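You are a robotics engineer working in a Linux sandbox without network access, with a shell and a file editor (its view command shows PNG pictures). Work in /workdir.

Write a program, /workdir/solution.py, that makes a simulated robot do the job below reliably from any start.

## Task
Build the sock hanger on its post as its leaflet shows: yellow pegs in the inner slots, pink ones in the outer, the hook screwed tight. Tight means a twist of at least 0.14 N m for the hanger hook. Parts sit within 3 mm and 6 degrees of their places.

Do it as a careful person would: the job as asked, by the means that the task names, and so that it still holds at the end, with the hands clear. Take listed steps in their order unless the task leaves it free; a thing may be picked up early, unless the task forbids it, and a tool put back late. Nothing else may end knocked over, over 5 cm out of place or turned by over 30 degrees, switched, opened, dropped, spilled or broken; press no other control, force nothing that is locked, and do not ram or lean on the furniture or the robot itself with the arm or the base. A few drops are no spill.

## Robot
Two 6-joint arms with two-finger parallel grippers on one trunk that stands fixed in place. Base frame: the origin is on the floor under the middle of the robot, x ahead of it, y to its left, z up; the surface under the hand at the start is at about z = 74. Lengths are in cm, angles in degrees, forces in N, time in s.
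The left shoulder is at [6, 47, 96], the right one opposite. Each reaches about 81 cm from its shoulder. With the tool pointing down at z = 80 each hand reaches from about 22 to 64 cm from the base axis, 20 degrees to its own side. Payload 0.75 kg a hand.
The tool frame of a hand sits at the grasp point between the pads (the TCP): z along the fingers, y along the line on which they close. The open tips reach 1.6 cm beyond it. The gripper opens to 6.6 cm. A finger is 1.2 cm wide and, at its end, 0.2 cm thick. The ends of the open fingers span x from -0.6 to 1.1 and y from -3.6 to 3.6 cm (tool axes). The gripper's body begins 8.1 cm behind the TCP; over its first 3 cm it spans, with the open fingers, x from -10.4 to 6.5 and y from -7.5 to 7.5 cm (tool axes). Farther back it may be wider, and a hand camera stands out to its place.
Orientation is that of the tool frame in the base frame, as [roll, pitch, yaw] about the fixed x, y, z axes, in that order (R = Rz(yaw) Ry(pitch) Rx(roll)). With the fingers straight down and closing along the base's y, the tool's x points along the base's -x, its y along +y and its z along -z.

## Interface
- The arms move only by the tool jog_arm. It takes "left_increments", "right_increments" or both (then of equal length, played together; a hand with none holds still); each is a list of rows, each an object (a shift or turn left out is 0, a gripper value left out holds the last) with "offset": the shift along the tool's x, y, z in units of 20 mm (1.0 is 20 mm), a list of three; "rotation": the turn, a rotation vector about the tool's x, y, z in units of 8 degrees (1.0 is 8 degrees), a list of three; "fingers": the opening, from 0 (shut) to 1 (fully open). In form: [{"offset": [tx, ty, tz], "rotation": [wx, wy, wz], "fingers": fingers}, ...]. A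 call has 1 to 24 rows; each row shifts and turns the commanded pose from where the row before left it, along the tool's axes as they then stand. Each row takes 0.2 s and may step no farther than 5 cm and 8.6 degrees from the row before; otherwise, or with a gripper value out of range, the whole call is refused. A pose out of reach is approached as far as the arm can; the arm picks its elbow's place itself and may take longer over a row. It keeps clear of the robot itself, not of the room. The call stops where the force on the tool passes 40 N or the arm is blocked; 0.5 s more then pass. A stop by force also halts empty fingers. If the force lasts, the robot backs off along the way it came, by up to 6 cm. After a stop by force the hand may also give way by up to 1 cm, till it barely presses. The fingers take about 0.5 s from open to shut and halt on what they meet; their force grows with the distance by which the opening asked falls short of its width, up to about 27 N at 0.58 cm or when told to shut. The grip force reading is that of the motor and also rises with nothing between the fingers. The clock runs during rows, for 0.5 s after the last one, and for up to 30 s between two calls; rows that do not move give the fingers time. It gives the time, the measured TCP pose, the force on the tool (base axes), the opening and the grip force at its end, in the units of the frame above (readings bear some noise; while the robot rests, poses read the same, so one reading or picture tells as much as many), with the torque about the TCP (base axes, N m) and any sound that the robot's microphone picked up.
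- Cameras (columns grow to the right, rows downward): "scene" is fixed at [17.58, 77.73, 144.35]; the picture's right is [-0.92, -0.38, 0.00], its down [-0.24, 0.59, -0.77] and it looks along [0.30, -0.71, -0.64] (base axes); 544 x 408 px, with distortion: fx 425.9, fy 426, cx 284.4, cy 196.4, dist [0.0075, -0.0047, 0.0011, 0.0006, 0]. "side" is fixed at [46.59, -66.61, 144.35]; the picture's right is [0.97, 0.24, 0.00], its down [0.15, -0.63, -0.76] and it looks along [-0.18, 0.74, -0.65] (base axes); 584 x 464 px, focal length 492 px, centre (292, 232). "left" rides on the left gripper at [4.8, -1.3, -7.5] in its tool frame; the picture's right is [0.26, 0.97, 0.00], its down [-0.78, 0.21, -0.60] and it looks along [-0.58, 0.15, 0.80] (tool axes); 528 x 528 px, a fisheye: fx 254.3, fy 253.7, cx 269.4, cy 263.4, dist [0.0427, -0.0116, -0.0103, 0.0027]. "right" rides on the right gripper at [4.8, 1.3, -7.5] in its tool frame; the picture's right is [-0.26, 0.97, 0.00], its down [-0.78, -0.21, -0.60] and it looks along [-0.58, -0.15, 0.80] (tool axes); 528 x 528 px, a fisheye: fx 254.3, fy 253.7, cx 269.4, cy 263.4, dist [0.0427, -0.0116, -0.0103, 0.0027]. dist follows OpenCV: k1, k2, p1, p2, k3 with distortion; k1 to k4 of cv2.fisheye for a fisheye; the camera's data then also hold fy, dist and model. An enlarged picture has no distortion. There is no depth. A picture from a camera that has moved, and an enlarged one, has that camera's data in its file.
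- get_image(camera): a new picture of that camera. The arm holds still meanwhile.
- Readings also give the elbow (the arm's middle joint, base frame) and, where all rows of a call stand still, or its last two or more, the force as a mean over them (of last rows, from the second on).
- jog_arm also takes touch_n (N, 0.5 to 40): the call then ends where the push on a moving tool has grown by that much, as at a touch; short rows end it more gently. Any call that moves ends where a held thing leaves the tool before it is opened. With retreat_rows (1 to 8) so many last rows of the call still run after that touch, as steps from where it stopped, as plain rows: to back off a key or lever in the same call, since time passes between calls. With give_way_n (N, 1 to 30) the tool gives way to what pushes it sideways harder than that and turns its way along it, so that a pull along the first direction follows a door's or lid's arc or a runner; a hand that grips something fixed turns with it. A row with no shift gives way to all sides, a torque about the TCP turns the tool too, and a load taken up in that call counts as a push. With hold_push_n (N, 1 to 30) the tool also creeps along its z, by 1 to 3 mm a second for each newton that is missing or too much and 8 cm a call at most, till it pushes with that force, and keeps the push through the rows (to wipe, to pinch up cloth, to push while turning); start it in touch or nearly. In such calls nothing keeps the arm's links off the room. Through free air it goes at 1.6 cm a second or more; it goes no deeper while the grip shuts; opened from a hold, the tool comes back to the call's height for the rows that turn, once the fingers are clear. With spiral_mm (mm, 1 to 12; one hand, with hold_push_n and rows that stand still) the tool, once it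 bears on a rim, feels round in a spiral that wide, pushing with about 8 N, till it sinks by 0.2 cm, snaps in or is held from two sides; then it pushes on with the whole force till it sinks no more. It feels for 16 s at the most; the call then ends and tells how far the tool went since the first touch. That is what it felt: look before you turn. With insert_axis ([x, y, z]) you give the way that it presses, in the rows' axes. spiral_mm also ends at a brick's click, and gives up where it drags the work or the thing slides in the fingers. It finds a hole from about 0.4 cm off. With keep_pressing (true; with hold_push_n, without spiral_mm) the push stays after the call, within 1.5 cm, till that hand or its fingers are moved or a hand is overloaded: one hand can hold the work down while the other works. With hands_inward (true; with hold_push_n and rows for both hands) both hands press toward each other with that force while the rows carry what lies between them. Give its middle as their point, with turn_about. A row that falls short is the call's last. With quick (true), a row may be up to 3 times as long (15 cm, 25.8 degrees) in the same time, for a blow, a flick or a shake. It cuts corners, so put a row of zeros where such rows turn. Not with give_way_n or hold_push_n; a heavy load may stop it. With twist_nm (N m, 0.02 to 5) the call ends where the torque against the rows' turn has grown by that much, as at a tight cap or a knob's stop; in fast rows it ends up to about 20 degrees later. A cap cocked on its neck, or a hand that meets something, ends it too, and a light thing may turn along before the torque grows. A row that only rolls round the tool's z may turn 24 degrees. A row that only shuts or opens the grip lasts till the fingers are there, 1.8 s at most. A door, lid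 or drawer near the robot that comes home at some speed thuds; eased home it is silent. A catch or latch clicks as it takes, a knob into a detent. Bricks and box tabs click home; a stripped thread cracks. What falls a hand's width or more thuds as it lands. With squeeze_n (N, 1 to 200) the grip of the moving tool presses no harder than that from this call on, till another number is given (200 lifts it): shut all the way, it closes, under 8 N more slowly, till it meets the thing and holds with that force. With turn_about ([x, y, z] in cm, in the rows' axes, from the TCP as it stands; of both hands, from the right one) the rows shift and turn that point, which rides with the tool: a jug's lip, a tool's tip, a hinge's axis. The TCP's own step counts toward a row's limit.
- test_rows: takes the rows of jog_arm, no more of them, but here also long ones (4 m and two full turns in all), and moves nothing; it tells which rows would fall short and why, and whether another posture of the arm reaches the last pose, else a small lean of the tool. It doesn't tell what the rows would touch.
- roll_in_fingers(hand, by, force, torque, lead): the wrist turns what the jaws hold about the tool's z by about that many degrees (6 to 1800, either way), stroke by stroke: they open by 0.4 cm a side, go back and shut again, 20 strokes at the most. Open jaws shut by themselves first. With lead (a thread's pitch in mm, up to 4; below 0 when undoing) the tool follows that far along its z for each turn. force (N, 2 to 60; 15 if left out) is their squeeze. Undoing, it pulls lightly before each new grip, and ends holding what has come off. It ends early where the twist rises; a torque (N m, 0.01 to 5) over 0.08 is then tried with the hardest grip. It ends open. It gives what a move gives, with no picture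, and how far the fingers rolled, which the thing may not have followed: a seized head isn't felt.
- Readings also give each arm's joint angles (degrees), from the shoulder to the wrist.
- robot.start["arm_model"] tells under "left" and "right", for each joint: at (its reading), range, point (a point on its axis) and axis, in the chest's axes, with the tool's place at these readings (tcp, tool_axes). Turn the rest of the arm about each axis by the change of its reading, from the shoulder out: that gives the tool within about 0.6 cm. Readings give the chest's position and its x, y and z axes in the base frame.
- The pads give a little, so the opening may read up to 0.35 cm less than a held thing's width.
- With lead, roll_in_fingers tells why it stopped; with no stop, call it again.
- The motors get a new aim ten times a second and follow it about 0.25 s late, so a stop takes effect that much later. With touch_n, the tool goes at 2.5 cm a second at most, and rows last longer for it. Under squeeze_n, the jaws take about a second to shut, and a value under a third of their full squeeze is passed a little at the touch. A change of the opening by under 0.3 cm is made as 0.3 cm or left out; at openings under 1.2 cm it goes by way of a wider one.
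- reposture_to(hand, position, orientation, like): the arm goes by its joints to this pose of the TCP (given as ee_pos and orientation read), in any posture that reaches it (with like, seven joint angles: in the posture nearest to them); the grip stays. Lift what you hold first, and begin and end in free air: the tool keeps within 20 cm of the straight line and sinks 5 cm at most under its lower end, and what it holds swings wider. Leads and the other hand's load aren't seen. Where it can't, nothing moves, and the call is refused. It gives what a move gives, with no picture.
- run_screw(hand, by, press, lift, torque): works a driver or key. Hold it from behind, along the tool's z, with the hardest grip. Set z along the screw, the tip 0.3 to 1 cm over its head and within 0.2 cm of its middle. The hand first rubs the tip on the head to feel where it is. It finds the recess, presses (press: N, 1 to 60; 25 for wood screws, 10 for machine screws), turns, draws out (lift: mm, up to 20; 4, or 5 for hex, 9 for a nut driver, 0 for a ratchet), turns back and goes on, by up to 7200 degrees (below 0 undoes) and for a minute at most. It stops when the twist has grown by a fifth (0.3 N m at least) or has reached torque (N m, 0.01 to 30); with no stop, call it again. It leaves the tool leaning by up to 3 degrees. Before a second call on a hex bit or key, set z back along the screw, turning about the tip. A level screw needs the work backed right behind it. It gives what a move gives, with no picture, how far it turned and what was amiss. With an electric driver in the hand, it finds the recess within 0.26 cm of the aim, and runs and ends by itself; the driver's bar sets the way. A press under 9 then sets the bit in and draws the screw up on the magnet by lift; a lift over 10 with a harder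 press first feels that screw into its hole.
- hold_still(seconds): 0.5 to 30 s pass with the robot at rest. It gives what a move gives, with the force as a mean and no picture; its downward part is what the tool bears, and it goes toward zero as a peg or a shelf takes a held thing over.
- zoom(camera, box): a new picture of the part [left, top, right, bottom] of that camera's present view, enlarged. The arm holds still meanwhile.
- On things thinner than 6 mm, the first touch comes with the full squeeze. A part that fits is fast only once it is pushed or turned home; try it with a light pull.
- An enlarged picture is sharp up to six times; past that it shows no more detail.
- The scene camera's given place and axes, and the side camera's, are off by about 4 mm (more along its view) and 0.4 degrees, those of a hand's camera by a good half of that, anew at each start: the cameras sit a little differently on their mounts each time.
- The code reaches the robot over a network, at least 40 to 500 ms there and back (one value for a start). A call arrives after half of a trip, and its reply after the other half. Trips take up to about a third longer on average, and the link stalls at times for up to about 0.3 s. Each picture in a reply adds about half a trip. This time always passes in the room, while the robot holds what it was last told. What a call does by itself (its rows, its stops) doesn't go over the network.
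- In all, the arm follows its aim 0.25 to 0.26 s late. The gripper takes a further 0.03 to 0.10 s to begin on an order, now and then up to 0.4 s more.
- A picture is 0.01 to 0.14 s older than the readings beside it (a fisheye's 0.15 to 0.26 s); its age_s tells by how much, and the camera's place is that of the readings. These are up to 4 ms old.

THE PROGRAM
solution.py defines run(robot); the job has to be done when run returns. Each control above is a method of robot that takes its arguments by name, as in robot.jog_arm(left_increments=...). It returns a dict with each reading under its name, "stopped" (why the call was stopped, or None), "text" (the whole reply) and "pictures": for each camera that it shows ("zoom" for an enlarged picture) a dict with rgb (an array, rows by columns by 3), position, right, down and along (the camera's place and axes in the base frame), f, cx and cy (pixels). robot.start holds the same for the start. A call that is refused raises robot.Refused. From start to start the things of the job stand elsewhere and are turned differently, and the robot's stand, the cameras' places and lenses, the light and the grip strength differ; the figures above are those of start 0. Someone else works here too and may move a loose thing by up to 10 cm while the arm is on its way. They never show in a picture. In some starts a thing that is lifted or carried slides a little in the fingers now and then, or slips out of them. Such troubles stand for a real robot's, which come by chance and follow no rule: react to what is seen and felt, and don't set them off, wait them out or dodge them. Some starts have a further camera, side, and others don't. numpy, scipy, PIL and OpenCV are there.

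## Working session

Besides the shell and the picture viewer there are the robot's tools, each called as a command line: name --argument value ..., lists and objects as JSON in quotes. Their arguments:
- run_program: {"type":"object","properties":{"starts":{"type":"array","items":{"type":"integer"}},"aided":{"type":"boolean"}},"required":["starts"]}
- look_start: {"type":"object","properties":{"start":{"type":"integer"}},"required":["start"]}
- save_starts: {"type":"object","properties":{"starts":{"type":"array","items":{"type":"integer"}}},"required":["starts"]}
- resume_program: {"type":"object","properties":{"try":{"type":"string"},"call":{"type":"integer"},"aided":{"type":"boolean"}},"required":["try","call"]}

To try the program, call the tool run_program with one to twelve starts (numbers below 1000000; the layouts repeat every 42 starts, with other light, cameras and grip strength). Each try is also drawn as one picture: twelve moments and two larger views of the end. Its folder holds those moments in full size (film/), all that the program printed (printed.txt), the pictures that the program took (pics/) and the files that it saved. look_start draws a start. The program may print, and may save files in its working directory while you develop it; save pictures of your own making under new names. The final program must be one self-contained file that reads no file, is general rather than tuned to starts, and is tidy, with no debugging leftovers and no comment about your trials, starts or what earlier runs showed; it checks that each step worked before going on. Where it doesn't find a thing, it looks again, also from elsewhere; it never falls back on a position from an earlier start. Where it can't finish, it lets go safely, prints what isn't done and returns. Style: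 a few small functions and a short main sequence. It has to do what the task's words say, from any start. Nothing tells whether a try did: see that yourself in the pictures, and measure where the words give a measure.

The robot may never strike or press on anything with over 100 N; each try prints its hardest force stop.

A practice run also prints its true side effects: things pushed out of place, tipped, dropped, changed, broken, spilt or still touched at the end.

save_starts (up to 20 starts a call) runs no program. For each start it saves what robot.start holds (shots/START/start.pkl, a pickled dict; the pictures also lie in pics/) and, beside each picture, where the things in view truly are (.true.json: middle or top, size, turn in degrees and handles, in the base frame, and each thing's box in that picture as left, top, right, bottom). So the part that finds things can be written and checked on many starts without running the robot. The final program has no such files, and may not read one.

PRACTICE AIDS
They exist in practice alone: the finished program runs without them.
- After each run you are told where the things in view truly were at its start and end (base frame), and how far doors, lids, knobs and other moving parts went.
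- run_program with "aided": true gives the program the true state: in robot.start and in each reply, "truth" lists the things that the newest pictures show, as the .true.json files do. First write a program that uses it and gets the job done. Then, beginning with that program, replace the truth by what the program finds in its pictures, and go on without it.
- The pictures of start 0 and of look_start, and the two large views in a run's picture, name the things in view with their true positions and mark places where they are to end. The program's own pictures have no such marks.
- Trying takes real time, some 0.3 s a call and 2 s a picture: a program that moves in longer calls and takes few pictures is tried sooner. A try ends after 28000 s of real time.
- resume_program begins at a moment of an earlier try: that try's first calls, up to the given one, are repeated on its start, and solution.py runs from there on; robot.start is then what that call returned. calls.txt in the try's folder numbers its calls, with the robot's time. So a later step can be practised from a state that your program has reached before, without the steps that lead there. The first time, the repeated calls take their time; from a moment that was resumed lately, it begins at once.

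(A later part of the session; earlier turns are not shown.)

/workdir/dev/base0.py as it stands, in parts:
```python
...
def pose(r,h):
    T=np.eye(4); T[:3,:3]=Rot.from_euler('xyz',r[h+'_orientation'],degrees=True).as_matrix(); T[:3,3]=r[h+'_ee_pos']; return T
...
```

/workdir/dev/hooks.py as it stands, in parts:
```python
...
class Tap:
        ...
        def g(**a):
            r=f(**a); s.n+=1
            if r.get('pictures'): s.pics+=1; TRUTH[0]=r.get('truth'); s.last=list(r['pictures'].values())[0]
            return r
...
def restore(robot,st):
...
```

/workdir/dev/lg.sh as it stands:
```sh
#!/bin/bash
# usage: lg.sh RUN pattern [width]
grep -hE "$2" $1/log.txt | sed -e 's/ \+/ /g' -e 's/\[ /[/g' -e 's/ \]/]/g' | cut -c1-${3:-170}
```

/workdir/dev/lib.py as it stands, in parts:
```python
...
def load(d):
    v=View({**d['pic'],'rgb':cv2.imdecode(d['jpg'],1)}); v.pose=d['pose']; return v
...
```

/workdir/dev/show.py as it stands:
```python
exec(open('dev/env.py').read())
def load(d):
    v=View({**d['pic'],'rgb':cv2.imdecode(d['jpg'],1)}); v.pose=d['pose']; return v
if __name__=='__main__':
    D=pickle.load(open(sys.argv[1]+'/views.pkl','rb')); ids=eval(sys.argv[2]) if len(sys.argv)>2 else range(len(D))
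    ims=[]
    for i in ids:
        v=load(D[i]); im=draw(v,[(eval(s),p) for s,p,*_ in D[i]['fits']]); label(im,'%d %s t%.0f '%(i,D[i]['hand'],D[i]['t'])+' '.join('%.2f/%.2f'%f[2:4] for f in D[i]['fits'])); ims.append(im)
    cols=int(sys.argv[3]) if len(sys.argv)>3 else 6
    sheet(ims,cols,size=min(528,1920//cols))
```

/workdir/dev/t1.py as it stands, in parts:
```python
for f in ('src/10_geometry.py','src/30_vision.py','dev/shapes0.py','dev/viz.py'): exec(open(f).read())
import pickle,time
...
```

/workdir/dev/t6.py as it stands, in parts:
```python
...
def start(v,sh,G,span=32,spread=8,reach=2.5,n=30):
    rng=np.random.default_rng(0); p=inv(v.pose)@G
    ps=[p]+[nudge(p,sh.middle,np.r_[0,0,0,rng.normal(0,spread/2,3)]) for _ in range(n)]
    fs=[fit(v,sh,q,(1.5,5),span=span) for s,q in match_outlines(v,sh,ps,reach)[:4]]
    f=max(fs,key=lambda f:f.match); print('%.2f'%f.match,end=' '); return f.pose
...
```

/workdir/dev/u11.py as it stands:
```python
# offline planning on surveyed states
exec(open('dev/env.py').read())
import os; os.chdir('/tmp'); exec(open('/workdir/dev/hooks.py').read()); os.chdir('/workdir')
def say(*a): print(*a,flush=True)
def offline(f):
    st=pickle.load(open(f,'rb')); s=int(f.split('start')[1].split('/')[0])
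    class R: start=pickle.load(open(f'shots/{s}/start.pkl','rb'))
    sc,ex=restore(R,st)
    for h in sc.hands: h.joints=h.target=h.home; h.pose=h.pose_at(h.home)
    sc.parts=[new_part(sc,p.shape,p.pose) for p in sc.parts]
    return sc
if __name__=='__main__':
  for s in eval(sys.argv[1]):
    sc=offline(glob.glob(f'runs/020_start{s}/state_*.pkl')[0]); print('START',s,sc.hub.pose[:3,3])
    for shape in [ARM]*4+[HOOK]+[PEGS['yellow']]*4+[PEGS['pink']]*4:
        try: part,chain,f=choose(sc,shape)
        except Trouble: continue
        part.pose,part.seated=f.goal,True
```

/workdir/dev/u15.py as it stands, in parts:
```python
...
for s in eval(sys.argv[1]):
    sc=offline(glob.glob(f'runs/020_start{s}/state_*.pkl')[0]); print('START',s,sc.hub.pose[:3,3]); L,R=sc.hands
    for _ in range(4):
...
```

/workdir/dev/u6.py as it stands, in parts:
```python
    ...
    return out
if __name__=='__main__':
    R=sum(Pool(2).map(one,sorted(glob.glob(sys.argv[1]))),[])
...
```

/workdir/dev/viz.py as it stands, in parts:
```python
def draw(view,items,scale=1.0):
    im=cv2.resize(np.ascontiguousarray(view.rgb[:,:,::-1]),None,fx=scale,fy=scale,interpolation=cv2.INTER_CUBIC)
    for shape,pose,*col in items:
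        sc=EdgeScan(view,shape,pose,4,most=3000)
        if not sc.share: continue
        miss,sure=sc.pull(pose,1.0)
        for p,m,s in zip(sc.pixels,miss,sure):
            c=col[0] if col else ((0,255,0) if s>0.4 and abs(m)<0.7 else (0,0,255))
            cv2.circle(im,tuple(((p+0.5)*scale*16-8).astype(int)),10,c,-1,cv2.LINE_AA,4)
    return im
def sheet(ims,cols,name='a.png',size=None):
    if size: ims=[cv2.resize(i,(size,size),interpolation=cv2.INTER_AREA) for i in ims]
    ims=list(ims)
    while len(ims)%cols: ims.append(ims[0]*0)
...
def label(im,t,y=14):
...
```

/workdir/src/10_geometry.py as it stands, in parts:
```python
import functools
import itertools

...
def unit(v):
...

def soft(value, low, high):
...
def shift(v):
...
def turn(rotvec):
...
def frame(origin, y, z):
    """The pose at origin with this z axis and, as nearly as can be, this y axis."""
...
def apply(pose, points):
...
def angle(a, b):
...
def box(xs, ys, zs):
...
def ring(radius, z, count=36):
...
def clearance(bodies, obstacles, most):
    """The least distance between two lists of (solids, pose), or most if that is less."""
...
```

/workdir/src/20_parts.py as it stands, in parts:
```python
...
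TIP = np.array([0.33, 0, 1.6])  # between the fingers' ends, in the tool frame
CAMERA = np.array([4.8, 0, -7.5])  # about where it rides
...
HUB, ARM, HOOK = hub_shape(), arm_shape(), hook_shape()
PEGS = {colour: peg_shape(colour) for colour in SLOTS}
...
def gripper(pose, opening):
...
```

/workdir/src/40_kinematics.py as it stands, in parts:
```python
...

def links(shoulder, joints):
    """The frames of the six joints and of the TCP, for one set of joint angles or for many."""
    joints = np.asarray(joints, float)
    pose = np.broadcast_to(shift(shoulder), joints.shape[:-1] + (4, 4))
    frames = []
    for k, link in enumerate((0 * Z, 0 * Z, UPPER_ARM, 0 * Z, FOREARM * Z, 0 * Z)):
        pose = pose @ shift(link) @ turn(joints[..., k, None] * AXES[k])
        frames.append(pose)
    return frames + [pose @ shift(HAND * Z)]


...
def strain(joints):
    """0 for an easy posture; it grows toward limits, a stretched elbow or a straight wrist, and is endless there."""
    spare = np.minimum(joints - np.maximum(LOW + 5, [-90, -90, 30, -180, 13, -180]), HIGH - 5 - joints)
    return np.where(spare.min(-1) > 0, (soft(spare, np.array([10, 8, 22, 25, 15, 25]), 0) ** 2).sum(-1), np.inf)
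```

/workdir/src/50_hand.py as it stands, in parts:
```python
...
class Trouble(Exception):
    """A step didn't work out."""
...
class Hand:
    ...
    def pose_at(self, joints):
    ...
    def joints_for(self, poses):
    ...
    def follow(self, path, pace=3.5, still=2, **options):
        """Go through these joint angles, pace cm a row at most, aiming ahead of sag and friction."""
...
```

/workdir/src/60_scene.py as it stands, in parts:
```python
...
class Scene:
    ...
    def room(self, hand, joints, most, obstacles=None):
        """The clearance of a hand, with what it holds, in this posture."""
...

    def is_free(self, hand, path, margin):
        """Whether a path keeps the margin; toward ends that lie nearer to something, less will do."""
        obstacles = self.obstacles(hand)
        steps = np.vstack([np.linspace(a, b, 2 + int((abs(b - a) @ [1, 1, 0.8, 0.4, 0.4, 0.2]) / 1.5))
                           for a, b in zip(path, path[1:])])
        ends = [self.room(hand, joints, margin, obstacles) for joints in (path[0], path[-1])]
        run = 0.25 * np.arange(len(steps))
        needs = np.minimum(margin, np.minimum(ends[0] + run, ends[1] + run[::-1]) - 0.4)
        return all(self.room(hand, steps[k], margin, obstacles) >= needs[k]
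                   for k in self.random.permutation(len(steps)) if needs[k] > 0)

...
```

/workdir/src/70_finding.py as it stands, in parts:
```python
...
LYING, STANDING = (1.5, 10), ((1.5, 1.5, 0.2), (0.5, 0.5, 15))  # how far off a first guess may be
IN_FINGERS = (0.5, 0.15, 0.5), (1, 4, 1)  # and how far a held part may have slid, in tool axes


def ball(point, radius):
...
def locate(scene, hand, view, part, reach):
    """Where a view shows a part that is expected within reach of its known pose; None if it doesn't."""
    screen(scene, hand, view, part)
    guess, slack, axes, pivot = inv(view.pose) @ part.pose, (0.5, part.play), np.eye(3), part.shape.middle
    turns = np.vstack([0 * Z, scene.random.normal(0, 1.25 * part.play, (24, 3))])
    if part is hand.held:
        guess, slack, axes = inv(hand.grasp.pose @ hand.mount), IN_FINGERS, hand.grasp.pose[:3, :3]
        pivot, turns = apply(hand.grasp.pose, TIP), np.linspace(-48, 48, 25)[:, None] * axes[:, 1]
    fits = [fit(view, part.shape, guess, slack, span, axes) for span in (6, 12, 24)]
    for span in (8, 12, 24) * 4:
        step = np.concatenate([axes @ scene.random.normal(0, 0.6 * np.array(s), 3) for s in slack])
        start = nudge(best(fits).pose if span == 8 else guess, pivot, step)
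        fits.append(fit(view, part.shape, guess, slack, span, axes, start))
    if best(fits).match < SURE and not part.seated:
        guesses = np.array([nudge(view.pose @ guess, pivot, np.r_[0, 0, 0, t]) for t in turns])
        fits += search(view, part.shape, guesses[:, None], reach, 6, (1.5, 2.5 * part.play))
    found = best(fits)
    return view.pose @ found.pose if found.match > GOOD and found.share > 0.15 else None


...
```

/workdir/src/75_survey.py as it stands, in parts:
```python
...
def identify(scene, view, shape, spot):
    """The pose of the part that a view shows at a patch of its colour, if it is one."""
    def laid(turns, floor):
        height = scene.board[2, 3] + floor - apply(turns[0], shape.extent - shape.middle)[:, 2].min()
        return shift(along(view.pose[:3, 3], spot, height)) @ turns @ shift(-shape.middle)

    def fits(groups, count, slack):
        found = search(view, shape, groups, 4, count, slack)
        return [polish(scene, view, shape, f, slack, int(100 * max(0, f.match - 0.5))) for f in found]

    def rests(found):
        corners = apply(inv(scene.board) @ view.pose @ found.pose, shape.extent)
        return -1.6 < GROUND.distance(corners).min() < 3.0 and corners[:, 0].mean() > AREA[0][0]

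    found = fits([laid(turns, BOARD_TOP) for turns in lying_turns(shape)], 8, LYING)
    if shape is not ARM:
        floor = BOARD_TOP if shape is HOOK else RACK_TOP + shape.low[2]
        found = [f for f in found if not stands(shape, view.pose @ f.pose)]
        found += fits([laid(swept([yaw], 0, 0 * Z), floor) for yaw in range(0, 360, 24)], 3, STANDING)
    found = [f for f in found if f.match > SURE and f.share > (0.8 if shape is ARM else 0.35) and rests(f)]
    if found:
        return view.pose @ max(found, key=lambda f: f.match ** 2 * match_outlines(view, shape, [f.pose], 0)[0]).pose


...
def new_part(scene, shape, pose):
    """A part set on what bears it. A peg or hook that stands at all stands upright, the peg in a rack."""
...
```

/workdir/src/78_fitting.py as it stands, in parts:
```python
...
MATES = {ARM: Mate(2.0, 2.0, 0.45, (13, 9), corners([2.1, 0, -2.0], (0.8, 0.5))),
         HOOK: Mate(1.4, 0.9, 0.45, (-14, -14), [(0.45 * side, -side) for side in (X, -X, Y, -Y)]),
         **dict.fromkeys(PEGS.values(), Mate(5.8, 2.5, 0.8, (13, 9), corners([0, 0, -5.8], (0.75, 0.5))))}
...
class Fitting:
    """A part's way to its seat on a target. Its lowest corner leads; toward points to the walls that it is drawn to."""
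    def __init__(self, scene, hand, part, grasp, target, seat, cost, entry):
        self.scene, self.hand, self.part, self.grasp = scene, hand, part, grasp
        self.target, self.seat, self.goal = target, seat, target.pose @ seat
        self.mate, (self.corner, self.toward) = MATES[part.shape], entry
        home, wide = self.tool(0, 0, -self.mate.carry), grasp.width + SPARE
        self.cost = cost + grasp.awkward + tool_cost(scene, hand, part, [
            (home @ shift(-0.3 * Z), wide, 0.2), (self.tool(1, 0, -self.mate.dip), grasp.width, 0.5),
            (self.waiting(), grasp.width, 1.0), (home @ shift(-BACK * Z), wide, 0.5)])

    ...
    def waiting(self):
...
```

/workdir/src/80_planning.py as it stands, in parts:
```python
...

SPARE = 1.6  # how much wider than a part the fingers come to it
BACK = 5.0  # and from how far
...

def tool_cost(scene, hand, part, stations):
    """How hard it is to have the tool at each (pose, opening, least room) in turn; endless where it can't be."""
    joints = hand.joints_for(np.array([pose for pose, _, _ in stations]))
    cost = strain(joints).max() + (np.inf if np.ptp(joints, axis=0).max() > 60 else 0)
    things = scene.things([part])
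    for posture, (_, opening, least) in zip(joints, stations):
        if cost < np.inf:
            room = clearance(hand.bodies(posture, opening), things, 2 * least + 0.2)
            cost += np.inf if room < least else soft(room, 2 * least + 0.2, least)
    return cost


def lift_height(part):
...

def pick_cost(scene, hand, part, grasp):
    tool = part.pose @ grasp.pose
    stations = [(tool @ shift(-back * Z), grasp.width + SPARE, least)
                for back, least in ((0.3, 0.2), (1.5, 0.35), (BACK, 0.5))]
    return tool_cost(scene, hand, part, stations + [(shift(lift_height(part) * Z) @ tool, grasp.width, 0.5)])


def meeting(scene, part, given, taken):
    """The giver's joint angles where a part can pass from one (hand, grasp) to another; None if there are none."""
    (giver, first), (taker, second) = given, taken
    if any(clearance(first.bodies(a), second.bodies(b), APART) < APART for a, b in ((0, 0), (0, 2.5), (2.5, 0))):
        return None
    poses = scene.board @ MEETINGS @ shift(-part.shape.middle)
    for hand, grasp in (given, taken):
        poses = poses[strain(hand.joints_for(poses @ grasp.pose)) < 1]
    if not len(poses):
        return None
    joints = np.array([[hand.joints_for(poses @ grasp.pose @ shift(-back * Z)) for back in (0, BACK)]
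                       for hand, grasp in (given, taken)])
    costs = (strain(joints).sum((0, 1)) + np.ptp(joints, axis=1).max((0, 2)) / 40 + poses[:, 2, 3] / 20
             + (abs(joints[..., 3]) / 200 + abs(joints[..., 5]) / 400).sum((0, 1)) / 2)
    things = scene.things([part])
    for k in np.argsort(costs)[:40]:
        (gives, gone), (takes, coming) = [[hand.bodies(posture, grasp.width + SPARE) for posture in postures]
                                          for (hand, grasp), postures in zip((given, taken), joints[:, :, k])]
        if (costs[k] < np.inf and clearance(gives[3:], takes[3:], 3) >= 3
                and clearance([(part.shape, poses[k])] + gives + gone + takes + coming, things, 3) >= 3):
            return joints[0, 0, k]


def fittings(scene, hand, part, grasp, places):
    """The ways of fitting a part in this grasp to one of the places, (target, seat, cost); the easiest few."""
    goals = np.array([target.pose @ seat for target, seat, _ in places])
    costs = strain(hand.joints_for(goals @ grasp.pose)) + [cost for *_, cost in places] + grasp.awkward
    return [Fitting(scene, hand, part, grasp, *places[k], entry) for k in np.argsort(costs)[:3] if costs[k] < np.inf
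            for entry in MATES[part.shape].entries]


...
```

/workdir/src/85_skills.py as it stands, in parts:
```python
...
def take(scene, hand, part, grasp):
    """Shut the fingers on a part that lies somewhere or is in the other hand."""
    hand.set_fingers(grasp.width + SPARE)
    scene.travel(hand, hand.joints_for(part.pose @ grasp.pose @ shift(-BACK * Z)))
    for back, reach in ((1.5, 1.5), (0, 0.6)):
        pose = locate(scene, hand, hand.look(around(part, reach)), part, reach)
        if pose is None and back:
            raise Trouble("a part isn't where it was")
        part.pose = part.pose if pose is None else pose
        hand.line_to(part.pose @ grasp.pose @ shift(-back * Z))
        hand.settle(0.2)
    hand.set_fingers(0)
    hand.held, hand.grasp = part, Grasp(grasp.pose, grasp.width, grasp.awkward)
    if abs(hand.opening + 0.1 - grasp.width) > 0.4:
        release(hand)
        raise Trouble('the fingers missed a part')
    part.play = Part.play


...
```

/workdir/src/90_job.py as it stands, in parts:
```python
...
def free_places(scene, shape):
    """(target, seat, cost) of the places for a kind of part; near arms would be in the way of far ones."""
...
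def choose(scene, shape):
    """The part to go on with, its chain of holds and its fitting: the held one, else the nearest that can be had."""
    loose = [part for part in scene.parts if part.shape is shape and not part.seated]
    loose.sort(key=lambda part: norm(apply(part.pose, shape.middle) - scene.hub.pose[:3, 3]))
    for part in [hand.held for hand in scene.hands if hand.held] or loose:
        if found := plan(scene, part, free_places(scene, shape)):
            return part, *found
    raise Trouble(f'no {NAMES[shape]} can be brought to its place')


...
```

View /workdir/runs/031_start3/film.png

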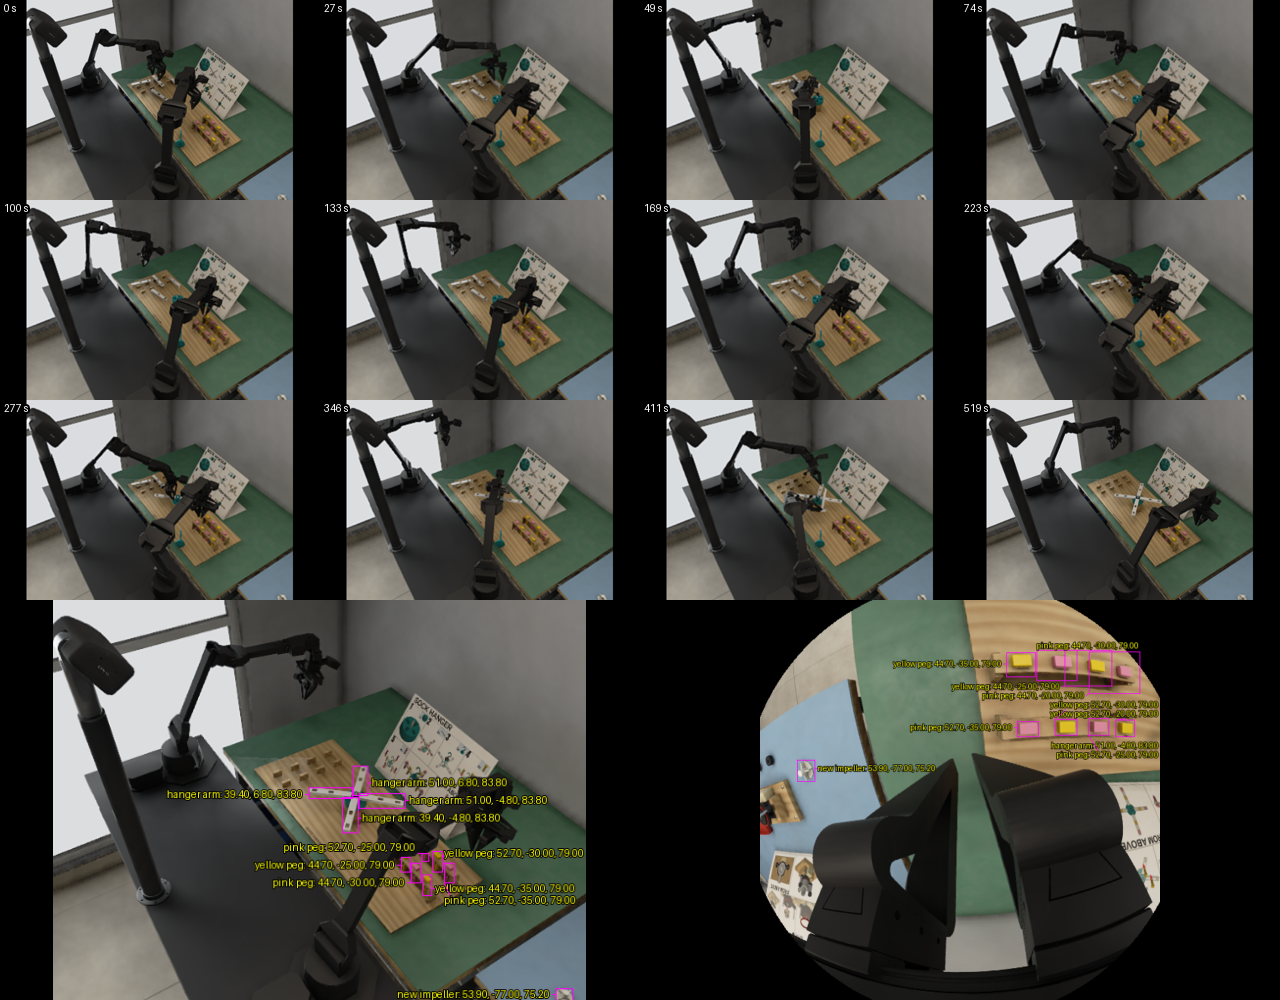

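```bash
cd /workdir && ls runs/031_start5/*.pkl runs/031_start1/*.pkl && cat dev/env.py && cat > dev/u16.py <<'E'
__name__='x'; exec(open('dev/u11.py').read())
sc=offline(glob.glob('runs/031_start5/state_*.pkl')[0])
part,chain,f=choose(sc,ARM); h,g=chain[0]
h.target=h.joints=h.joints_for(shift(4*Z)@part.pose@g.pose); h.held,h.grasp=part,g; h.opening=2.1
goal=h.joints_for(f.waiting()); print(h.target,goal,sc.room(h,h.target,3),sc.room(h,goal,3))
up=np.array([0,-1.0,0,0,0,0])
for a in (0,5,10,16,24):
    path=[h.target,h.target+a*up,goal+a*up,goal]
    print(a,[np.round([sc.room(h,q,3) for q in np.linspace(p,r,8)],1) for p,r in zip(path,path[1:])])
print([ (round(sc.room(h,h.joints_for(shift(z*Z)@part.pose@g.pose),3),1)) for z in range(0,16)])
t=time.time(); [sc.room(h,h.target,2) for _ in range(100)]; print((time.time()-t)/100)
print(sc.hub.pose[:3,3],part.pose.round(2))
E
python dev/u16.py
```

```text
runs/031_start1/state_100.pkl
runs/031_start1/state_130.pkl
runs/031_start1/views.pkl
runs/031_start5/state_80.pkl
runs/031_start5/views.pkl
import glob,pickle,time,json,sys
for f in sorted(glob.glob('src/*.py'))+['dev/viz.py']: exec(compile(open(f).read(),f,'exec'))
def P(r,h):
    T=shift(r[h+'_ee_pos']); T[:3,:3]=Rotation.from_euler('xyz',r[h+'_orientation'],degrees=True).as_matrix(); return T
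STEP choose ARM [42.9 10.1 75.5] | l tip[2.6 0.  0.4] z[ 0.5  0.  -0.9] x[-0.9  0.  -0.5] w2.2 | cost 0.7 seat [51.3 -4.1 84. ] entry [1. 1. 0.] cpu 0.9
[-30.87  37.31  81.91 -24.35  60.53  96.34] [-43.87  44.04  52.23 -13.4   62.95   1.06] 1.8765485 1.2143571
0 [array([1.9, 1.9, 1.9, 1.9, 1.9, 1.9, 1.9, 1.9], dtype=float32), array([ 1.9, -1.2, -1.1, -1.1, -0.1,  0.4,  1.2,  1.2], dtype=float32), array([1.2, 1.2, 1.2, 1.2, 1.2, 1.2, 1.2, 1.2], dtype=float32)]
5 [array([1.9, 1.3, 0.9, 0.7, 0.5, 0.3, 0.2, 0. ], dtype=float32), array([ 0. , -0.1, -0.3,  1.5,  3. ,  3. ,  3. ,  3. ]), array([3. , 3. , 3. , 3. , 3. , 2.5, 1.8, 1.2])]
10 [array([ 1.9,  0.9,  0.5,  0.2, -0.1,  1.1,  2.2,  2.1], dtype=float32), array([2.1, 2.7, 3. , 3. , 3. , 3. , 3. , 3. ]), array([3. , 3. , 3. , 3. , 3. , 3. , 2.5, 1.2])]
16 [array([1.9, 0.7, 0.1, 0.8, 2.2, 2.7, 3. , 3. ]), array([3, 3, 3, 3, 3, 3, 3, 3]), array([3. , 3. , 3. , 3. , 3. , 3. , 3. , 1.2])]
24 [array([1.9, 0.4, 0.8, 2.2, 3. , 3. , 3. , 3. ]), array([3, 3, 3, 3, 3, 3, 3, 3]), array([3. , 3. , 3. , 3. , 3. , 3. , 3. , 1.2])]
[np.float32(0.0), np.float32(1.0), np.float32(1.9), np.float32(1.9), np.float32(1.9), np.float32(1.3), np.float32(1.3), np.float32(1.3), np.float32(1.3), np.float32(1.3), np.float32(1.3), np.float32(1.5), np.float32(2.3), 3, 3, 3]
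0.0018191003799438476
[45.49  1.63 84.46] [[-0.42  0.91 -0.07 46.23]
 [-0.9  -0.42 -0.14 17.35]
 [-0.15  0.01  0.99 77.28]
 [ 0.    0.    0.    1.  ]]
```

```bash
cd /workdir && dev/lg.sh runs/031_start1 "IDENT" 200 | tail -32; sed -n '/370.4 STEP choose/,/391.6 STEP choose/p' runs/031_start3/log.txt | sed -e 's/ \+/ /g' | cut -c1-200; python dev/show.py runs/031_start3 "[86,87,88,89]" 4
```

```text
 77.7 IDENT 15 ARM m 0.66 s 1.00 [34.64 18.41 76.04] tilt 11 OK true (array([0.34, 0.11, 0.54]), 9) cpu 1.9
 77.7 IDENT 16 ARM m 0.80 s 0.97 [40.21 50.19 74.13] tilt 9 OK true (array([0.31, 0.19, -2.27]), 180) cpu 2.7
 77.7 IDENT 17 ARM m 0.83 s 0.33 [60.21 36.3 74.49] tilt 4 NONE true (array([0.11, -5.7 , -1.01]), 9) cpu 2.2
 77.7 IDENT 18 ARM m 0.42 s 1.00 [25.22 53.61 75.42] tilt 12 NONE true (array([-14.68, 3.61, -0.98]), 180) cpu 0.7
 89.6 IDENT 20 ARM m 0.41 s 0.64 [64.21 -3.4 77.92] tilt 177 NONE true (array([7.71, -23.5 , 2.42]), 9) cpu 0.7
 89.6 IDENT 21 HOOK m 0.74 s 0.97 [30.79 -13.02 77.63] tilt 92 OK true (array([0.49, -0.12, 0.13]), 92) cpu 1.6
 89.6 IDENT 22 PEGS['yellow'] m 0.85 s 0.31 [53.38 -10.07 78.7] tilt 0 NONE true (array([0.68, -0.07, -0.3]), 0) cpu 0.9
 89.6 IDENT 23 PEGS['yellow'] m 0.84 s 0.42 [45.07 -25.18 78.87] tilt 2 OK true (array([0.37, -0.18, -0.13]), 0) cpu 1.3
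 89.6 IDENT 24 PEGS['yellow'] m 0.49 s 0.32 [45.2 -15.14 79.12] tilt 0 NONE true (array([0.5 , -0.14, 0.12]), 0) cpu 0.3
 89.6 IDENT 25 PEGS['pink'] m 0.75 s 0.53 [53.32 -25.37 78.65] tilt 1 OK true (array([0.62, -0.37, -0.35]), 0) cpu 1.0
 89.6 IDENT 26 PEGS['pink'] m 0.81 s 0.48 [45.04 -20.21 78.99] tilt 1 OK true (array([0.34, -0.21, -0.01]), 0) cpu 4.1
 102.7 IDENT 28 ARM m 0.81 s 1.00 [56.77 19.73 75.48] tilt 8 OK true (array([0.27, -0.37, -0.02]), 9) cpu 2.3
 102.7 IDENT 29 ARM m 0.84 s 0.31 [60.53 41.8 75.55] tilt 9 NONE true (array([0.43, -0.2 , 0.05]), 9) cpu 3.1
 102.7 IDENT 30 ARM m 0.81 s 0.25 [60.8 42.38 76.78] tilt 177 NONE true (array([0.7 , 0.38, 1.28]), 9) cpu 1.3
 112.5 IDENT 32 ARM m 0.84 s 0.38 [60.11 36.8 76.77] tilt 171 NONE true (array([0.01, -5.2 , 1.27]), 9) cpu 2.4
 118.2 IDENT 34 ARM m 0.79 s 1.00 [60.81 42.01 75.14] tilt 11 OK true (array([0.71, 0.01, -0.36]), 9) cpu 2.6
 136.7 IDENT 39 PEGS['pink'] m 0.58 s 0.47 [44.78 -14.54 79.99] tilt 0 NONE true (array([0.08, -4.54, 0.99]), 0) cpu 3.0
 146.0 IDENT 42 PEGS['yellow'] m 0.84 s 0.28 [53.75 -9.96 78.31] tilt 2 NONE true (array([1.05, 0.04, -0.69]), 0) cpu 0.8
 146.0 IDENT 43 PEGS['yellow'] m 0.84 s 0.34 [53.47 -10.11 78.7] tilt 1 NONE true (array([0.77, -0.11, -0.3]), 0) cpu 0.6
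 146.0 IDENT 44 PEGS['yellow'] m 0.84 s 0.18 [45.25 -15.15 78.77] tilt 0 NONE true (array([0.55, -0.15, -0.23]), 0) cpu 2.3
 146.0 IDENT 45 PEGS['pink'] m 0.86 s 0.18 [45.26 -8.25 75.62] tilt 64 NONE true (array([0.56, 1.75, -3.38]), 0) cpu 1.3
 154.7 IDENT 47 PEGS['yellow'] m 0.85 s 0.47 [53.13 -20.2 78.98] tilt 0 OK true (array([0.43, -0.2 , -0.02]), 0) cpu 2.9
 154.7 IDENT 48 PEGS['yellow'] m 0.84 s 0.38 [45.04 -14.87 78.33] tilt 1 OK true (array([0.34, 0.13, -0.67]), 0) cpu 3.8
 154.7 IDENT 49 PEGS['yellow'] m 0.00 s 0.00 [54.45 -8. 79.38] tilt 180 NONE true (array([1.75, 2. , 0.38]), 0) cpu 0.2
 154.7 IDENT 50 PEGS['pink'] m 0.79 s 0.42 [53.11 -15.15 78.89] tilt 1 OK true (array([0.41, -0.15, -0.11]), 0) cpu 3.0
 154.7 IDENT 51 PEGS['pink'] m 0.82 s 0.26 [45.16 -9.68 78.09] tilt 4 NONE true (array([0.46, 0.32, -0.91]), 0) cpu 3.7
 370.4 STEP choose ARM [37.1 34.6 80.3] | l tip[13.2 -0. 0.6] z[-0.7 0. -0.7] x[-0.7 0. 0.7] w2.2 > r tip[2.6 0. 0.3] z[-0.3 0. -1. ] x[ 1. 0. -0.3] w2.2 | cost 2.9 seat [39.3 -5.2 83.9] entry [ 1. -1
 379.6 l 36 q [-51. 39. 53. -18. 52. -26.] p [43.82 -6.58 98.79] err [-0.07 -0.11 0.59] lag [ 0.14 0.6 -0.24 -0.45 0.02 0.45] F [0.2, -0.6, 2.6] [0.13, 0.03, -0.03] w 2.08 
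 380.4 r 1 q [ 20. -19. 100. 1. 95. -1.] p [ 30.91 -37.79 110.98] err [-0.64 -0.08 0.38] lag [ 0.15 -0.12 0.25 -0.33 -0.12 0.18] F [1.3, 1.0, 0.2] [-0.01, -0.03, 0.0] w 3.78 
 384.6 l 15 q [-19. -20. 101. -0. 95. 1.] p [ 31. 38.22 111.02] err [-0.56 0.52 0.42] lag [-0.73 0.42 -0.16 0.73 0.13 -0.71] F [3.2, -1.7, 1.6] [-0.08, -0.08, -0.02] w 2.08 
 389.8 r 22 q [ 73. 49. 60. -52. 104. -96.] p [34.06 -6.82 91.73] err [-0.16 0.04 -0.09] lag [-0.13 0.09 -0.37 0.06 0.12 -0.38] F [-1.2, -6.0, 0.6] [0.06, 0.07, 0.06] w 3.78 
 389.8 LOOK 87 right call 213
 389.8 locate ARM n 27 m 0.00 s 0.00 mid [ 28.43 39.1 104.83] moved [-0. -0. -0.] [-0. -0. 0.] REJECTED
 389.8 STEP hand_over TROUBLE a part isn't where it was
 390.8 l 1 q [-19. -20. 101. -0. 95. 1.] p [ 30.89 38.3 110.92] err [-0.66 0.6 0.32] lag [-0.71 0.56 -0.46 0.62 0.1 -0.7 ] F [2.4, -0.6, 1.5] [-0.07, -0.06, 0.02] w 2.08 
 391.6 r 1 q [ 73. 49. 60. -52. 104. -96.] p [34.07 -6.81 91.74] err [-0.15 0.05 -0.08] lag [-0.12 0.07 -0.31 0.07 0.1 -0.34] F [-2.0, -5.5, 1.7] [0.07, 0.01, 0.05] w 3.78 
 391.6 STEP recover None cpu 0.0
 391.6 STEP choose ARM [ 28.3 39.2 104.7] | l tip[13.2 -0. 0.6] z[-0.7 0. -0.7] x[-0.7 0. 0.7] w2.2 > r tip[2.6 0. 0.3] z[-0.3 0. -1. ] x[ 1. 0. -0.3] w2.2 | cost 2.9 seat [39.3 -5.2 83.9] entry [ 1. 
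```

View /workdir/a.png

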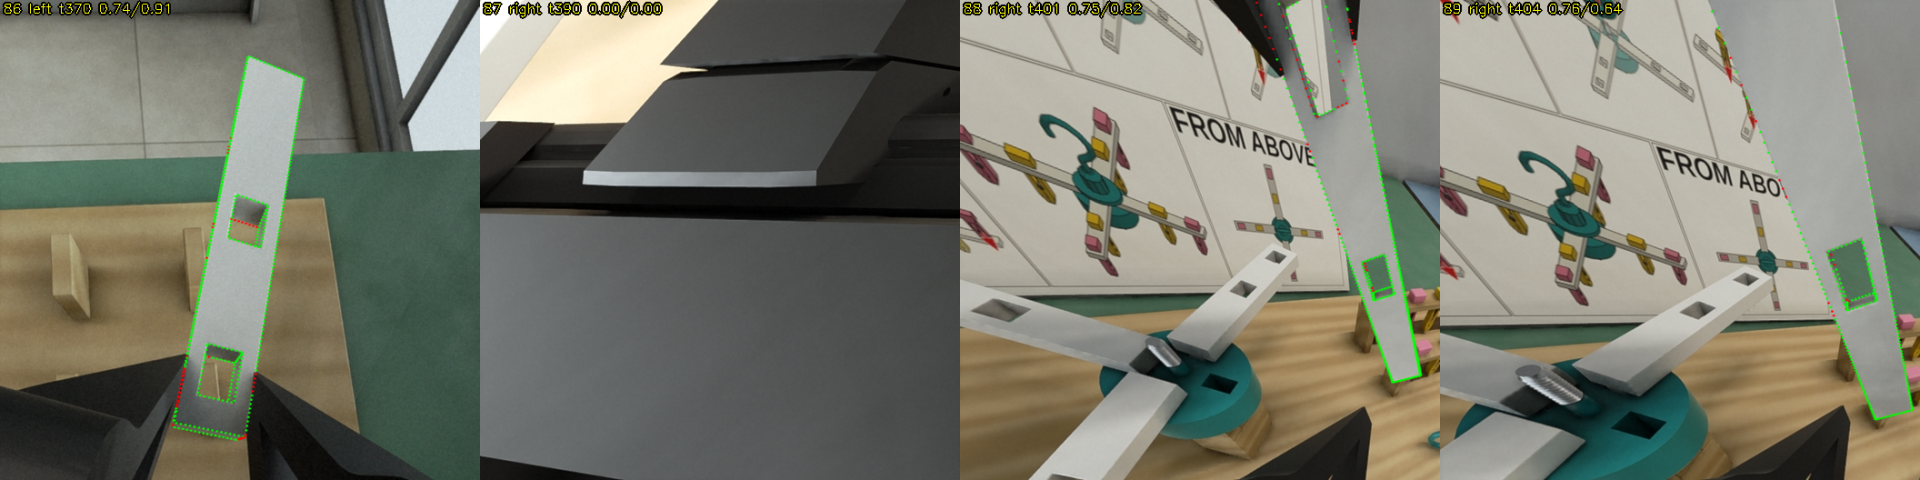

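```bash
cd /workdir && python dev/show.py runs/031_start4 "[96,97,98]" 3
```

```text
(no output)
```

View /workdir/a.png

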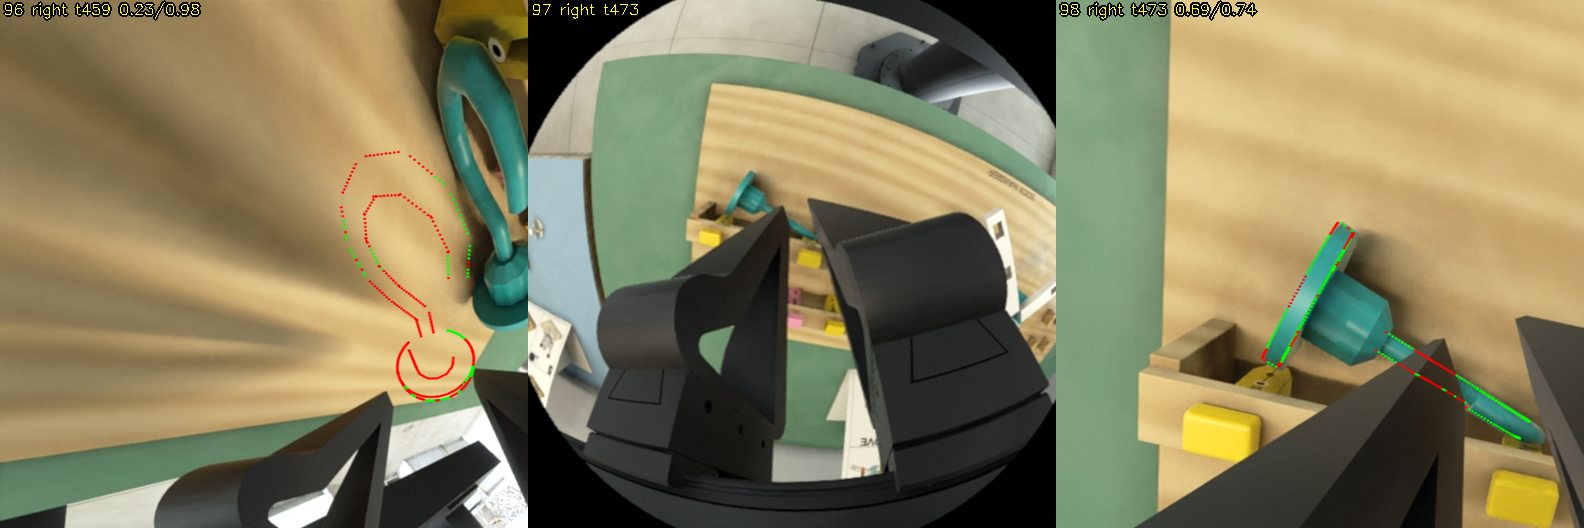

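```bash
cd /workdir && rm -rf old/src_031 && cp -r src old/src_031 && python - <<'E'
import re
def sub(f,a,b,n=1):
    s=open(f).read(); assert a in s,(f,a); open(f,'w').write(s.replace(a,b,n))
def cut(f,a,b,new):
    s=open(f).read(); i=s.index(a); j=s.index(b,i) if b else len(s); open(f,'w').write(s[:i]+new+s[j:])
sub('src/10_geometry.py','import functools\n','import copy\nimport functools\nimport heapq\n')
cut('src/60_scene.py','    def is_free',None,'''    def is_free(self, hand, start, goal, margin):
        """Whether the way between two postures keeps the margin; toward ends that don't, less will do."""
        obstacles = self.obstacles(hand)
        steps = np.linspace(start, goal, 2 + int((abs(goal - start) @ [1, 1, 0.8, 0.4, 0.4, 0.2]) / 1.5))
        ends = [self.room(hand, joints, margin, obstacles) for joints in (start, goal)]
        run = 0.25 * np.arange(len(steps))
        needs = np.minimum(margin, np.minimum(ends[0] + run, ends[1] + run[::-1]) - 0.3)
        return all(self.room(hand, steps[k], margin, obstacles) >= needs[k]
                   for k in self.random.permutation(len(steps)) if needs[k] > 0)

    def step_from(self, hand, joints):
        """A free step by chance, mostly up, back and toward home; None if it isn't free."""
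        pose = shift(self.random.normal(4 * Z, 2.5)) @ hand.pose_at(joints) @ shift(-self.random.uniform(0, 4) * Z)
        step = hand.joints_for(pose)
        step += self.random.choice([0, 0, 0.3]) * self.random.random(6) * (hand.home - step)
        if strain(step) < np.inf and self.room(hand, step, 1.2) >= 1.2 and self.is_free(hand, joints, step, 1.0):
            return step

    def route(self, hand, goal):
        """Waypoints to a posture: steps branch out from both ends till two branches can be joined."""
        trees = [[hand.target]], [[goal]]
        pairs = list(itertools.product(*trees))
        for k in range(400):
            for out, back in pairs:
                if self.is_free(hand, out[-1], back[-1], 2.0 if k < 200 else 1.2):
                    return out[1:] + back[::-1]
            tree, other = trees[k % 2], trees[1 - k % 2]
            stem = tree[self.random.integers(len(tree))]
            step, pairs = self.step_from(hand, stem[-1]), []
            if step is not None:
                tree.append(stem + [step])
                pairs = [(tree[-1], branch)[::1 - k % 2 * 2] for branch in other[:1] + other[1:][-3:]]
        raise Trouble(f'the {hand.name} hand finds no free way')

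    def travel(self, hand, goal):
        hand.bias *= 0.5
        path = self.route(hand, goal)
        for joints in path:
            hand.follow([joints], pace=2.5 if hand.held else 4.0, still=2 * (joints is goal))

    def park(self, hand):
        if abs(hand.target - hand.home).max() > 3:
            self.travel(hand, hand.home)
''')
cut('src/80_planning.py','SPARE = 1.6','def tool_cost','''SPARES = 1.6, 0.9  # how much wider than a part the fingers come to it, in the open and in tight spots
BACK = 5.0  # and from how far
APART = 0.9  # the least room between the two grippers
HANDOVER = 3.0  # the cost of passing a part to the other hand
NEVER = np.inf
MEETINGS = (shift(box((-11, -3), range(-20, 21, 10), (8, 14, 20)))[:, None]
            @ turn(Rotation.random(500, random_state=0).as_rotvec(degrees=True))).reshape(-1, 4, 4)


class Grasp:
    """The tool's pose in a part's frame and the opening to come with.

    risk: how poorly it holds; awkward: how ill it suits fitting the part; slack: how far the part may shift."""

    def __init__(self, pose, width, opening, risk, awkward, slack):
        self.pose, self.width, self.opening = pose, width, opening
        self.risk, self.awkward, self.slack = risk, awkward, slack

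    def bodies(self, back=0.0):
        return gripper(self.pose @ shift(-back * Z), self.opening)


def pinches(spare, middle, closing, up, half, width, risk, awkward=NEVER, slack=IN_FINGERS):
    """Grasps about a middle, coming down against up; deep ones, and ones whose tips stay within half below it."""
    for lean, side in itertools.product(range(-90, 91, 15), (1, -1)):
        sin, cos = np.sin(np.radians(lean)), np.cos(np.radians(lean))
        along = sin * np.cross(up, closing) - cos * up
        deep = 0.9 - 0.5 * abs(sin)
        shallow = max((half - 0.2 - 0.5 * abs(sin)) / max(cos, 0.01), -0.1)
        for depth in [deep, shallow] if shallow < deep - 0.2 else [min(deep, shallow)]:
            pose = frame(middle + depth * along, side * closing, along) @ shift(-TIP)
            yield Grasp(pose, width, width + spare, risk + deep - depth, awkward + (lean / 60) ** 2, slack)


def arm_faces():
    """Across the bar, on its flats, on the tenon, and askew on its edges for arms that lie far off."""
    for side in (1, -1):
        for x, awkward in ((2.6, 0), (3.4, 1)):
            yield x * X + 0.5 * Z, Y, side * Z, 0.5, 2.2, 0, awkward if side > 0 else NEVER
        for x, risk in ((5.4, 0), (10.5, 0), (13.2, 0.3), (14.3, 1)):
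            yield x * X + 0.5 * Z, Y, side * Z, 0.5, 2.2, risk
            yield x * X + 0.5 * Z, Z, side * Y, 1.1, 1.0, risk
        yield 2.1 * X - 1.2 * Z, X, unit(side * Y - Z), 0.8, 1.6, 1.5
        for x, (skew, half, width) in itertools.product((2.1, 4, 10.5, 14.3), ((22, 0.9, 2.3), (68, 0.5, 1.4))):
            for skewed in turn(skew * np.array([X, -X])):
                yield x * X + 0.5 * Z, apply(skewed, Y), apply(skewed, side * Z), half, width, 3, NEVER, ASKEW


def hook_faces():
    """On the ring, the nut, the stem and the disc's rim."""
    yield 9.7 * Z, Y, Z, 1.2, 0.76, 0, 0
    for out in ring(1, 0, 12):
        yield 2.2 * out + 0.3 * Z, Z, out, 1.1, 0.6, 0.5
        if out[1] >= 0 > -out[0] - 0.9:
            yield 1.7 * Z, out, Z, 1.0, 2.7, 0, 0.5
            yield 4.0 * Z, out, Z, 1.1, 0.76, 1.5, NEVER, ASKEW


def peg_faces():
    """On the head and on the body."""
    for closing, head, body in ((Y, 1.4, 1.0), (X, 2.2, 1.5)):
        yield 0.6 * Z, closing, Z, 0.6, head, 0, 0
        yield -2.5 * Z, closing, Z, 0.7, body, 0, 1


@functools.cache
def grasps(shape, spare):
    found = [grasp for face in {ARM: arm_faces, HOOK: hook_faces}.get(shape, peg_faces)()
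             for grasp in pinches(spare, *face)
             if clearance(grasp.bodies() + grasp.bodies(2.5), [(shape, np.eye(4))], 0.15) >= 0.15]
    for grasp in found:
        slant = angle(apply(grasp.pose, CAMERA) - shape.low[2] * Z, Z)
        grasp.awkward += 3 * soft(slant, 60, 85) + (shape is not ARM) * 4 * soft(slant, 18, 5)
    return found


''')
cut('src/80_planning.py','def pick_cost','def meeting','''def pick_cost(scene, hand, part, grasp):
    tool = part.pose @ grasp.pose
    stations = [(tool @ shift(-back * Z), grasp.opening, least) for back, least in ((0.3, 0.2), (1.5, 0.35), (BACK, 0.5))]
    return grasp.risk + tool_cost(scene, hand, part, stations + [(shift(lift_height(part) * Z) @ tool, grasp.width, 0.5)])


''')
sub('src/80_planning.py','hand.bodies(posture, grasp.width + SPARE)','hand.bodies(posture, grasp.opening)')
cut('src/80_planning.py','def fittings',None,'''def easiest_fitting(scene, hand, part, grasp, places):
    """The best way to fit a part in this grasp to one of the places, (target, seat, cost); None if there is none."""
    goals = np.array([target.pose @ seat for target, seat, _ in places])
    costs = strain(hand.joints_for(goals @ grasp.pose)) + [cost for *_, cost in places]
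    ways = [Fitting(scene, hand, part, grasp, *places[k], entry) for k in np.argsort(costs)[:3] if costs[k] < NEVER
            for entry in MATES[part.shape].entries]
    return min((way for way in ways if way.cost < NEVER), key=lambda way: way.cost, default=None)


def plan(scene, part, places, spare):
    """The cheapest chain of (hand, grasp) that takes a part from where it is to one of the places, and its fitting."""
    holds = list(itertools.product(scene.hands, grasps(part.shape, spare)))
    starts = {(hand, hand.grasp): 0 for hand in scene.hands if hand.held is part}
    starts = starts or {hold: cost for hold in holds if (cost := pick_cost(scene, hold[0], part, hold[1])) < NEVER}
    ends = {(hand, grasp): way for hand, grasp in {*holds, *starts} if starts and grasp.awkward < NEVER
            and (way := easiest_fitting(scene, hand, part, grasp, places))}
    relays = [holds[k] for k in scene.random.permutation(len(holds)) if holds[k][1].risk < 0.5][:100]
    least = {hand: min((way.cost for way in ends.values() if way.hand is hand), default=NEVER) for hand in scene.hands}
    queue, reached, order = [], set(), itertools.count()

    def offer(cost, chain):
        hand = chain[-1][0]
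        heapq.heappush(queue, (cost + HANDOVER + min(least[scene.other(hand)], HANDOVER + least[hand]), next(order),
                               cost, chain, None))
        if way := ends.get(chain[-1]):
            heapq.heappush(queue, (cost + way.cost, next(order), cost, chain, way))

    for hold, cost in starts.items():
        offer(cost, [hold])
    for _ in range(3000):
        if not (queue and ends):
            return None
        _, _, cost, chain, way = heapq.heappop(queue)
        if (way or chain[-1] not in reached) and (len(chain) == 1 or meeting(scene, part, *chain[-2:]) is not None):
            if way:
                return chain, way
            reached.add(chain[-1])
            for hold in {*ends, *relays} - reached:
                if hold[0] is not chain[-1][0]:
                    offer(cost + HANDOVER + hold[1].risk, chain + [hold])
''')
sub('src/80_planning.py',"(np.inf if np.ptp","(NEVER if np.ptp"); 
s=open('src/80_planning.py').read().replace('< np.inf','< NEVER').replace('np.inf if room','NEVER if room').replace('NEVER = np.inf\n',''); open('src/80_planning.py','w').write(s)
sub('src/40_kinematics.py','\n\n\ndef links','\nNEVER = np.inf  # the cost of what can\'t be done\n\n\ndef links')
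sub('src/40_kinematics.py','and is endless there','and is NEVER there'); sub('src/40_kinematics.py','sum(-1), np.inf)','sum(-1), NEVER)')
sub('src/60_scene.py','< np.inf','< NEVER')
sub('src/70_finding.py',"# and how far a held part may have slid, in tool axes\n","# and how far a held part may have slid, in tool axes\nASKEW = (0.5, 0.3, 0.5), (12, 6, 8)  # if it isn't held by flat faces\n")
sub('src/70_finding.py',"hand.mount), IN_FINGERS, hand","hand.mount), hand.grasp.slack, hand")
sub('src/78_fitting.py',"home, wide = self.tool(0, 0, -self.mate.carry), grasp.width + SPARE","home, wide = self.tool(0, 0, -self.mate.carry), grasp.opening")
s=open('src/85_skills.py').read().replace('grasp.width + SPARE','grasp.opening').replace('Grasp(grasp.pose, grasp.width, grasp.awkward)','copy.copy(grasp)').replace('> 0.4:\n        release','> 0.55:\n        release'); open('src/85_skills.py','w').write(s)
sub('src/90_job.py','''    for part in [hand.held for hand in scene.hands if hand.held] or loose:
        if found := plan(scene, part, free_places(scene, shape)):''','''    for spare, part in itertools.product(SPARES, [hand.held for hand in scene.hands if hand.held] or loose):
        if found := plan(scene, part, free_places(scene, shape), spare):''')
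sub('src/75_survey.py',"(0.8 if shape is ARM else 0.35)","(0.8 if shape is ARM else 0.25)")
E
python - <<'E'
exec(open('/workdir/dev/env.py').read().replace("'src/","'/workdir/src/").replace("'dev/","'/workdir/dev/"))
for sh in (ARM,HOOK,PEGS['pink']):
    t=time.time(); g=grasps(sh,1.6); print(len(g),sum(x.awkward<NEVER for x in g),time.time()-t)
print([o.round(1) for o in ring(1,0,12) if o[1]>=0>-o[0]-0.9])
E
```

```text
1406 83 0.9455130100250244
348 144 0.3802371025085449
208 208 0.0861821174621582
[array([1., 0., 0.]), array([0.9, 0.5, 0. ]), array([0.5, 0.9, 0. ]), array([0., 1., 0.]), array([-0.5,  0.9,  0. ]), array([-0.9,  0.5,  0. ])]
```

```bash
cd /workdir && sed -i 's/for _ in range(3000):/for _ in range(1000):/' src/80_planning.py && cat > dev/u11.py <<'E'
# offline planning on surveyed states
exec(open('dev/env.py').read())
import os; os.chdir('/tmp'); exec(open('/workdir/dev/hooks.py').read()); os.chdir('/workdir')
def say(*a): print(' '.join(' '.join(map(str,a)).split()).replace('[ ','[').replace(' ]',']'),flush=True)
def offline(f):
    st=pickle.load(open(f,'rb')); s=int(f.split('start')[1].split('/')[0])
    class R: start=pickle.load(open(f'shots/{s%42}/start.pkl','rb'))
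    sc,ex=restore(R,st)
    for h in sc.hands: h.joints=h.target=h.home; h.pose=h.pose_at(h.home)
    sc.parts=[p if p.seated else new_part(sc,p.shape,p.pose) for p in sc.parts]
    return sc
def first_state(run): return min(glob.glob(run+'/state_*.pkl'),key=lambda f:int(f.split('_')[-1][:-4]))
if __name__=='__main__':
  for s in eval(sys.argv[1]):
    sc=offline(first_state(sorted(r for r in glob.glob(f'runs/*_start{s}') if glob.glob(r+'/state_*.pkl') and r>='runs/020' and 'survey' in open(r+'/log.txt').read())[-1])); print('START',s,sc.hub.pose[:3,3])
    for shape in ([ARM]*4+[HOOK]+[PEGS['yellow']]*4+[PEGS['pink']]*4)[:int(sys.argv[2]) if sys.argv[2:] else 13]:
        try: part,chain,f=choose(sc,shape)
        except Trouble: continue
        part.pose,part.seated=f.goal,True
E
(python dev/u11.py "[2,8]" 5 > /tmp/a.txt 2>&1 &  python dev/u11.py "[10,7]" 5 > /tmp/b.txt 2>&1; wait); cut -c1-330 /tmp/a.txt /tmp/b.txt
```

```text
Traceback (most recent call last):
  File "/workdir/dev/u11.py", line 15, in <module>
    sc=offline(first_state(sorted(r for r in glob.glob(f'runs/*_start{s}') if glob.glob(r+'/state_*.pkl') and r>='runs/020' and 'survey' in open(r+'/log.txt').read())[-1])); print('START',s,sc.hub.pose[:3,3])
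                           ~~~~~~~~~~~~~~~~~~~~~~~~~~~~~~~~~~~~~~~~~~~~~~~~~~~~~~~~~~~~~~~~~~~~~~~~~~~~~~~~~~~~~~~~~~~~~~~~~~~~~~~~~~~~~~~~~~~~~~~~~~~~~~~~~~~~~~~~~~~^^^^
IndexError: list index out of range
Traceback (most recent call last):
  File "/workdir/dev/u11.py", line 15, in <module>
    sc=offline(first_state(sorted(r for r in glob.glob(f'runs/*_start{s}') if glob.glob(r+'/state_*.pkl') and r>='runs/020' and 'survey' in open(r+'/log.txt').read())[-1])); print('START',s,sc.hub.pose[:3,3])
                           ~~~~~~~~~~~~~~~~~~~~~~~~~~~~~~~~~~~~~~~~~~~~~~~~~~~~~~~~~~~~~~~~~~~~~~~~~~~~~~~~~~~~~~~~~~~~~~~~~~~~~~~~~~~~~~~~~~~~~~~~~~~~~~~~~~~~~~~~~~~^^^^
IndexError: list index out of range
```

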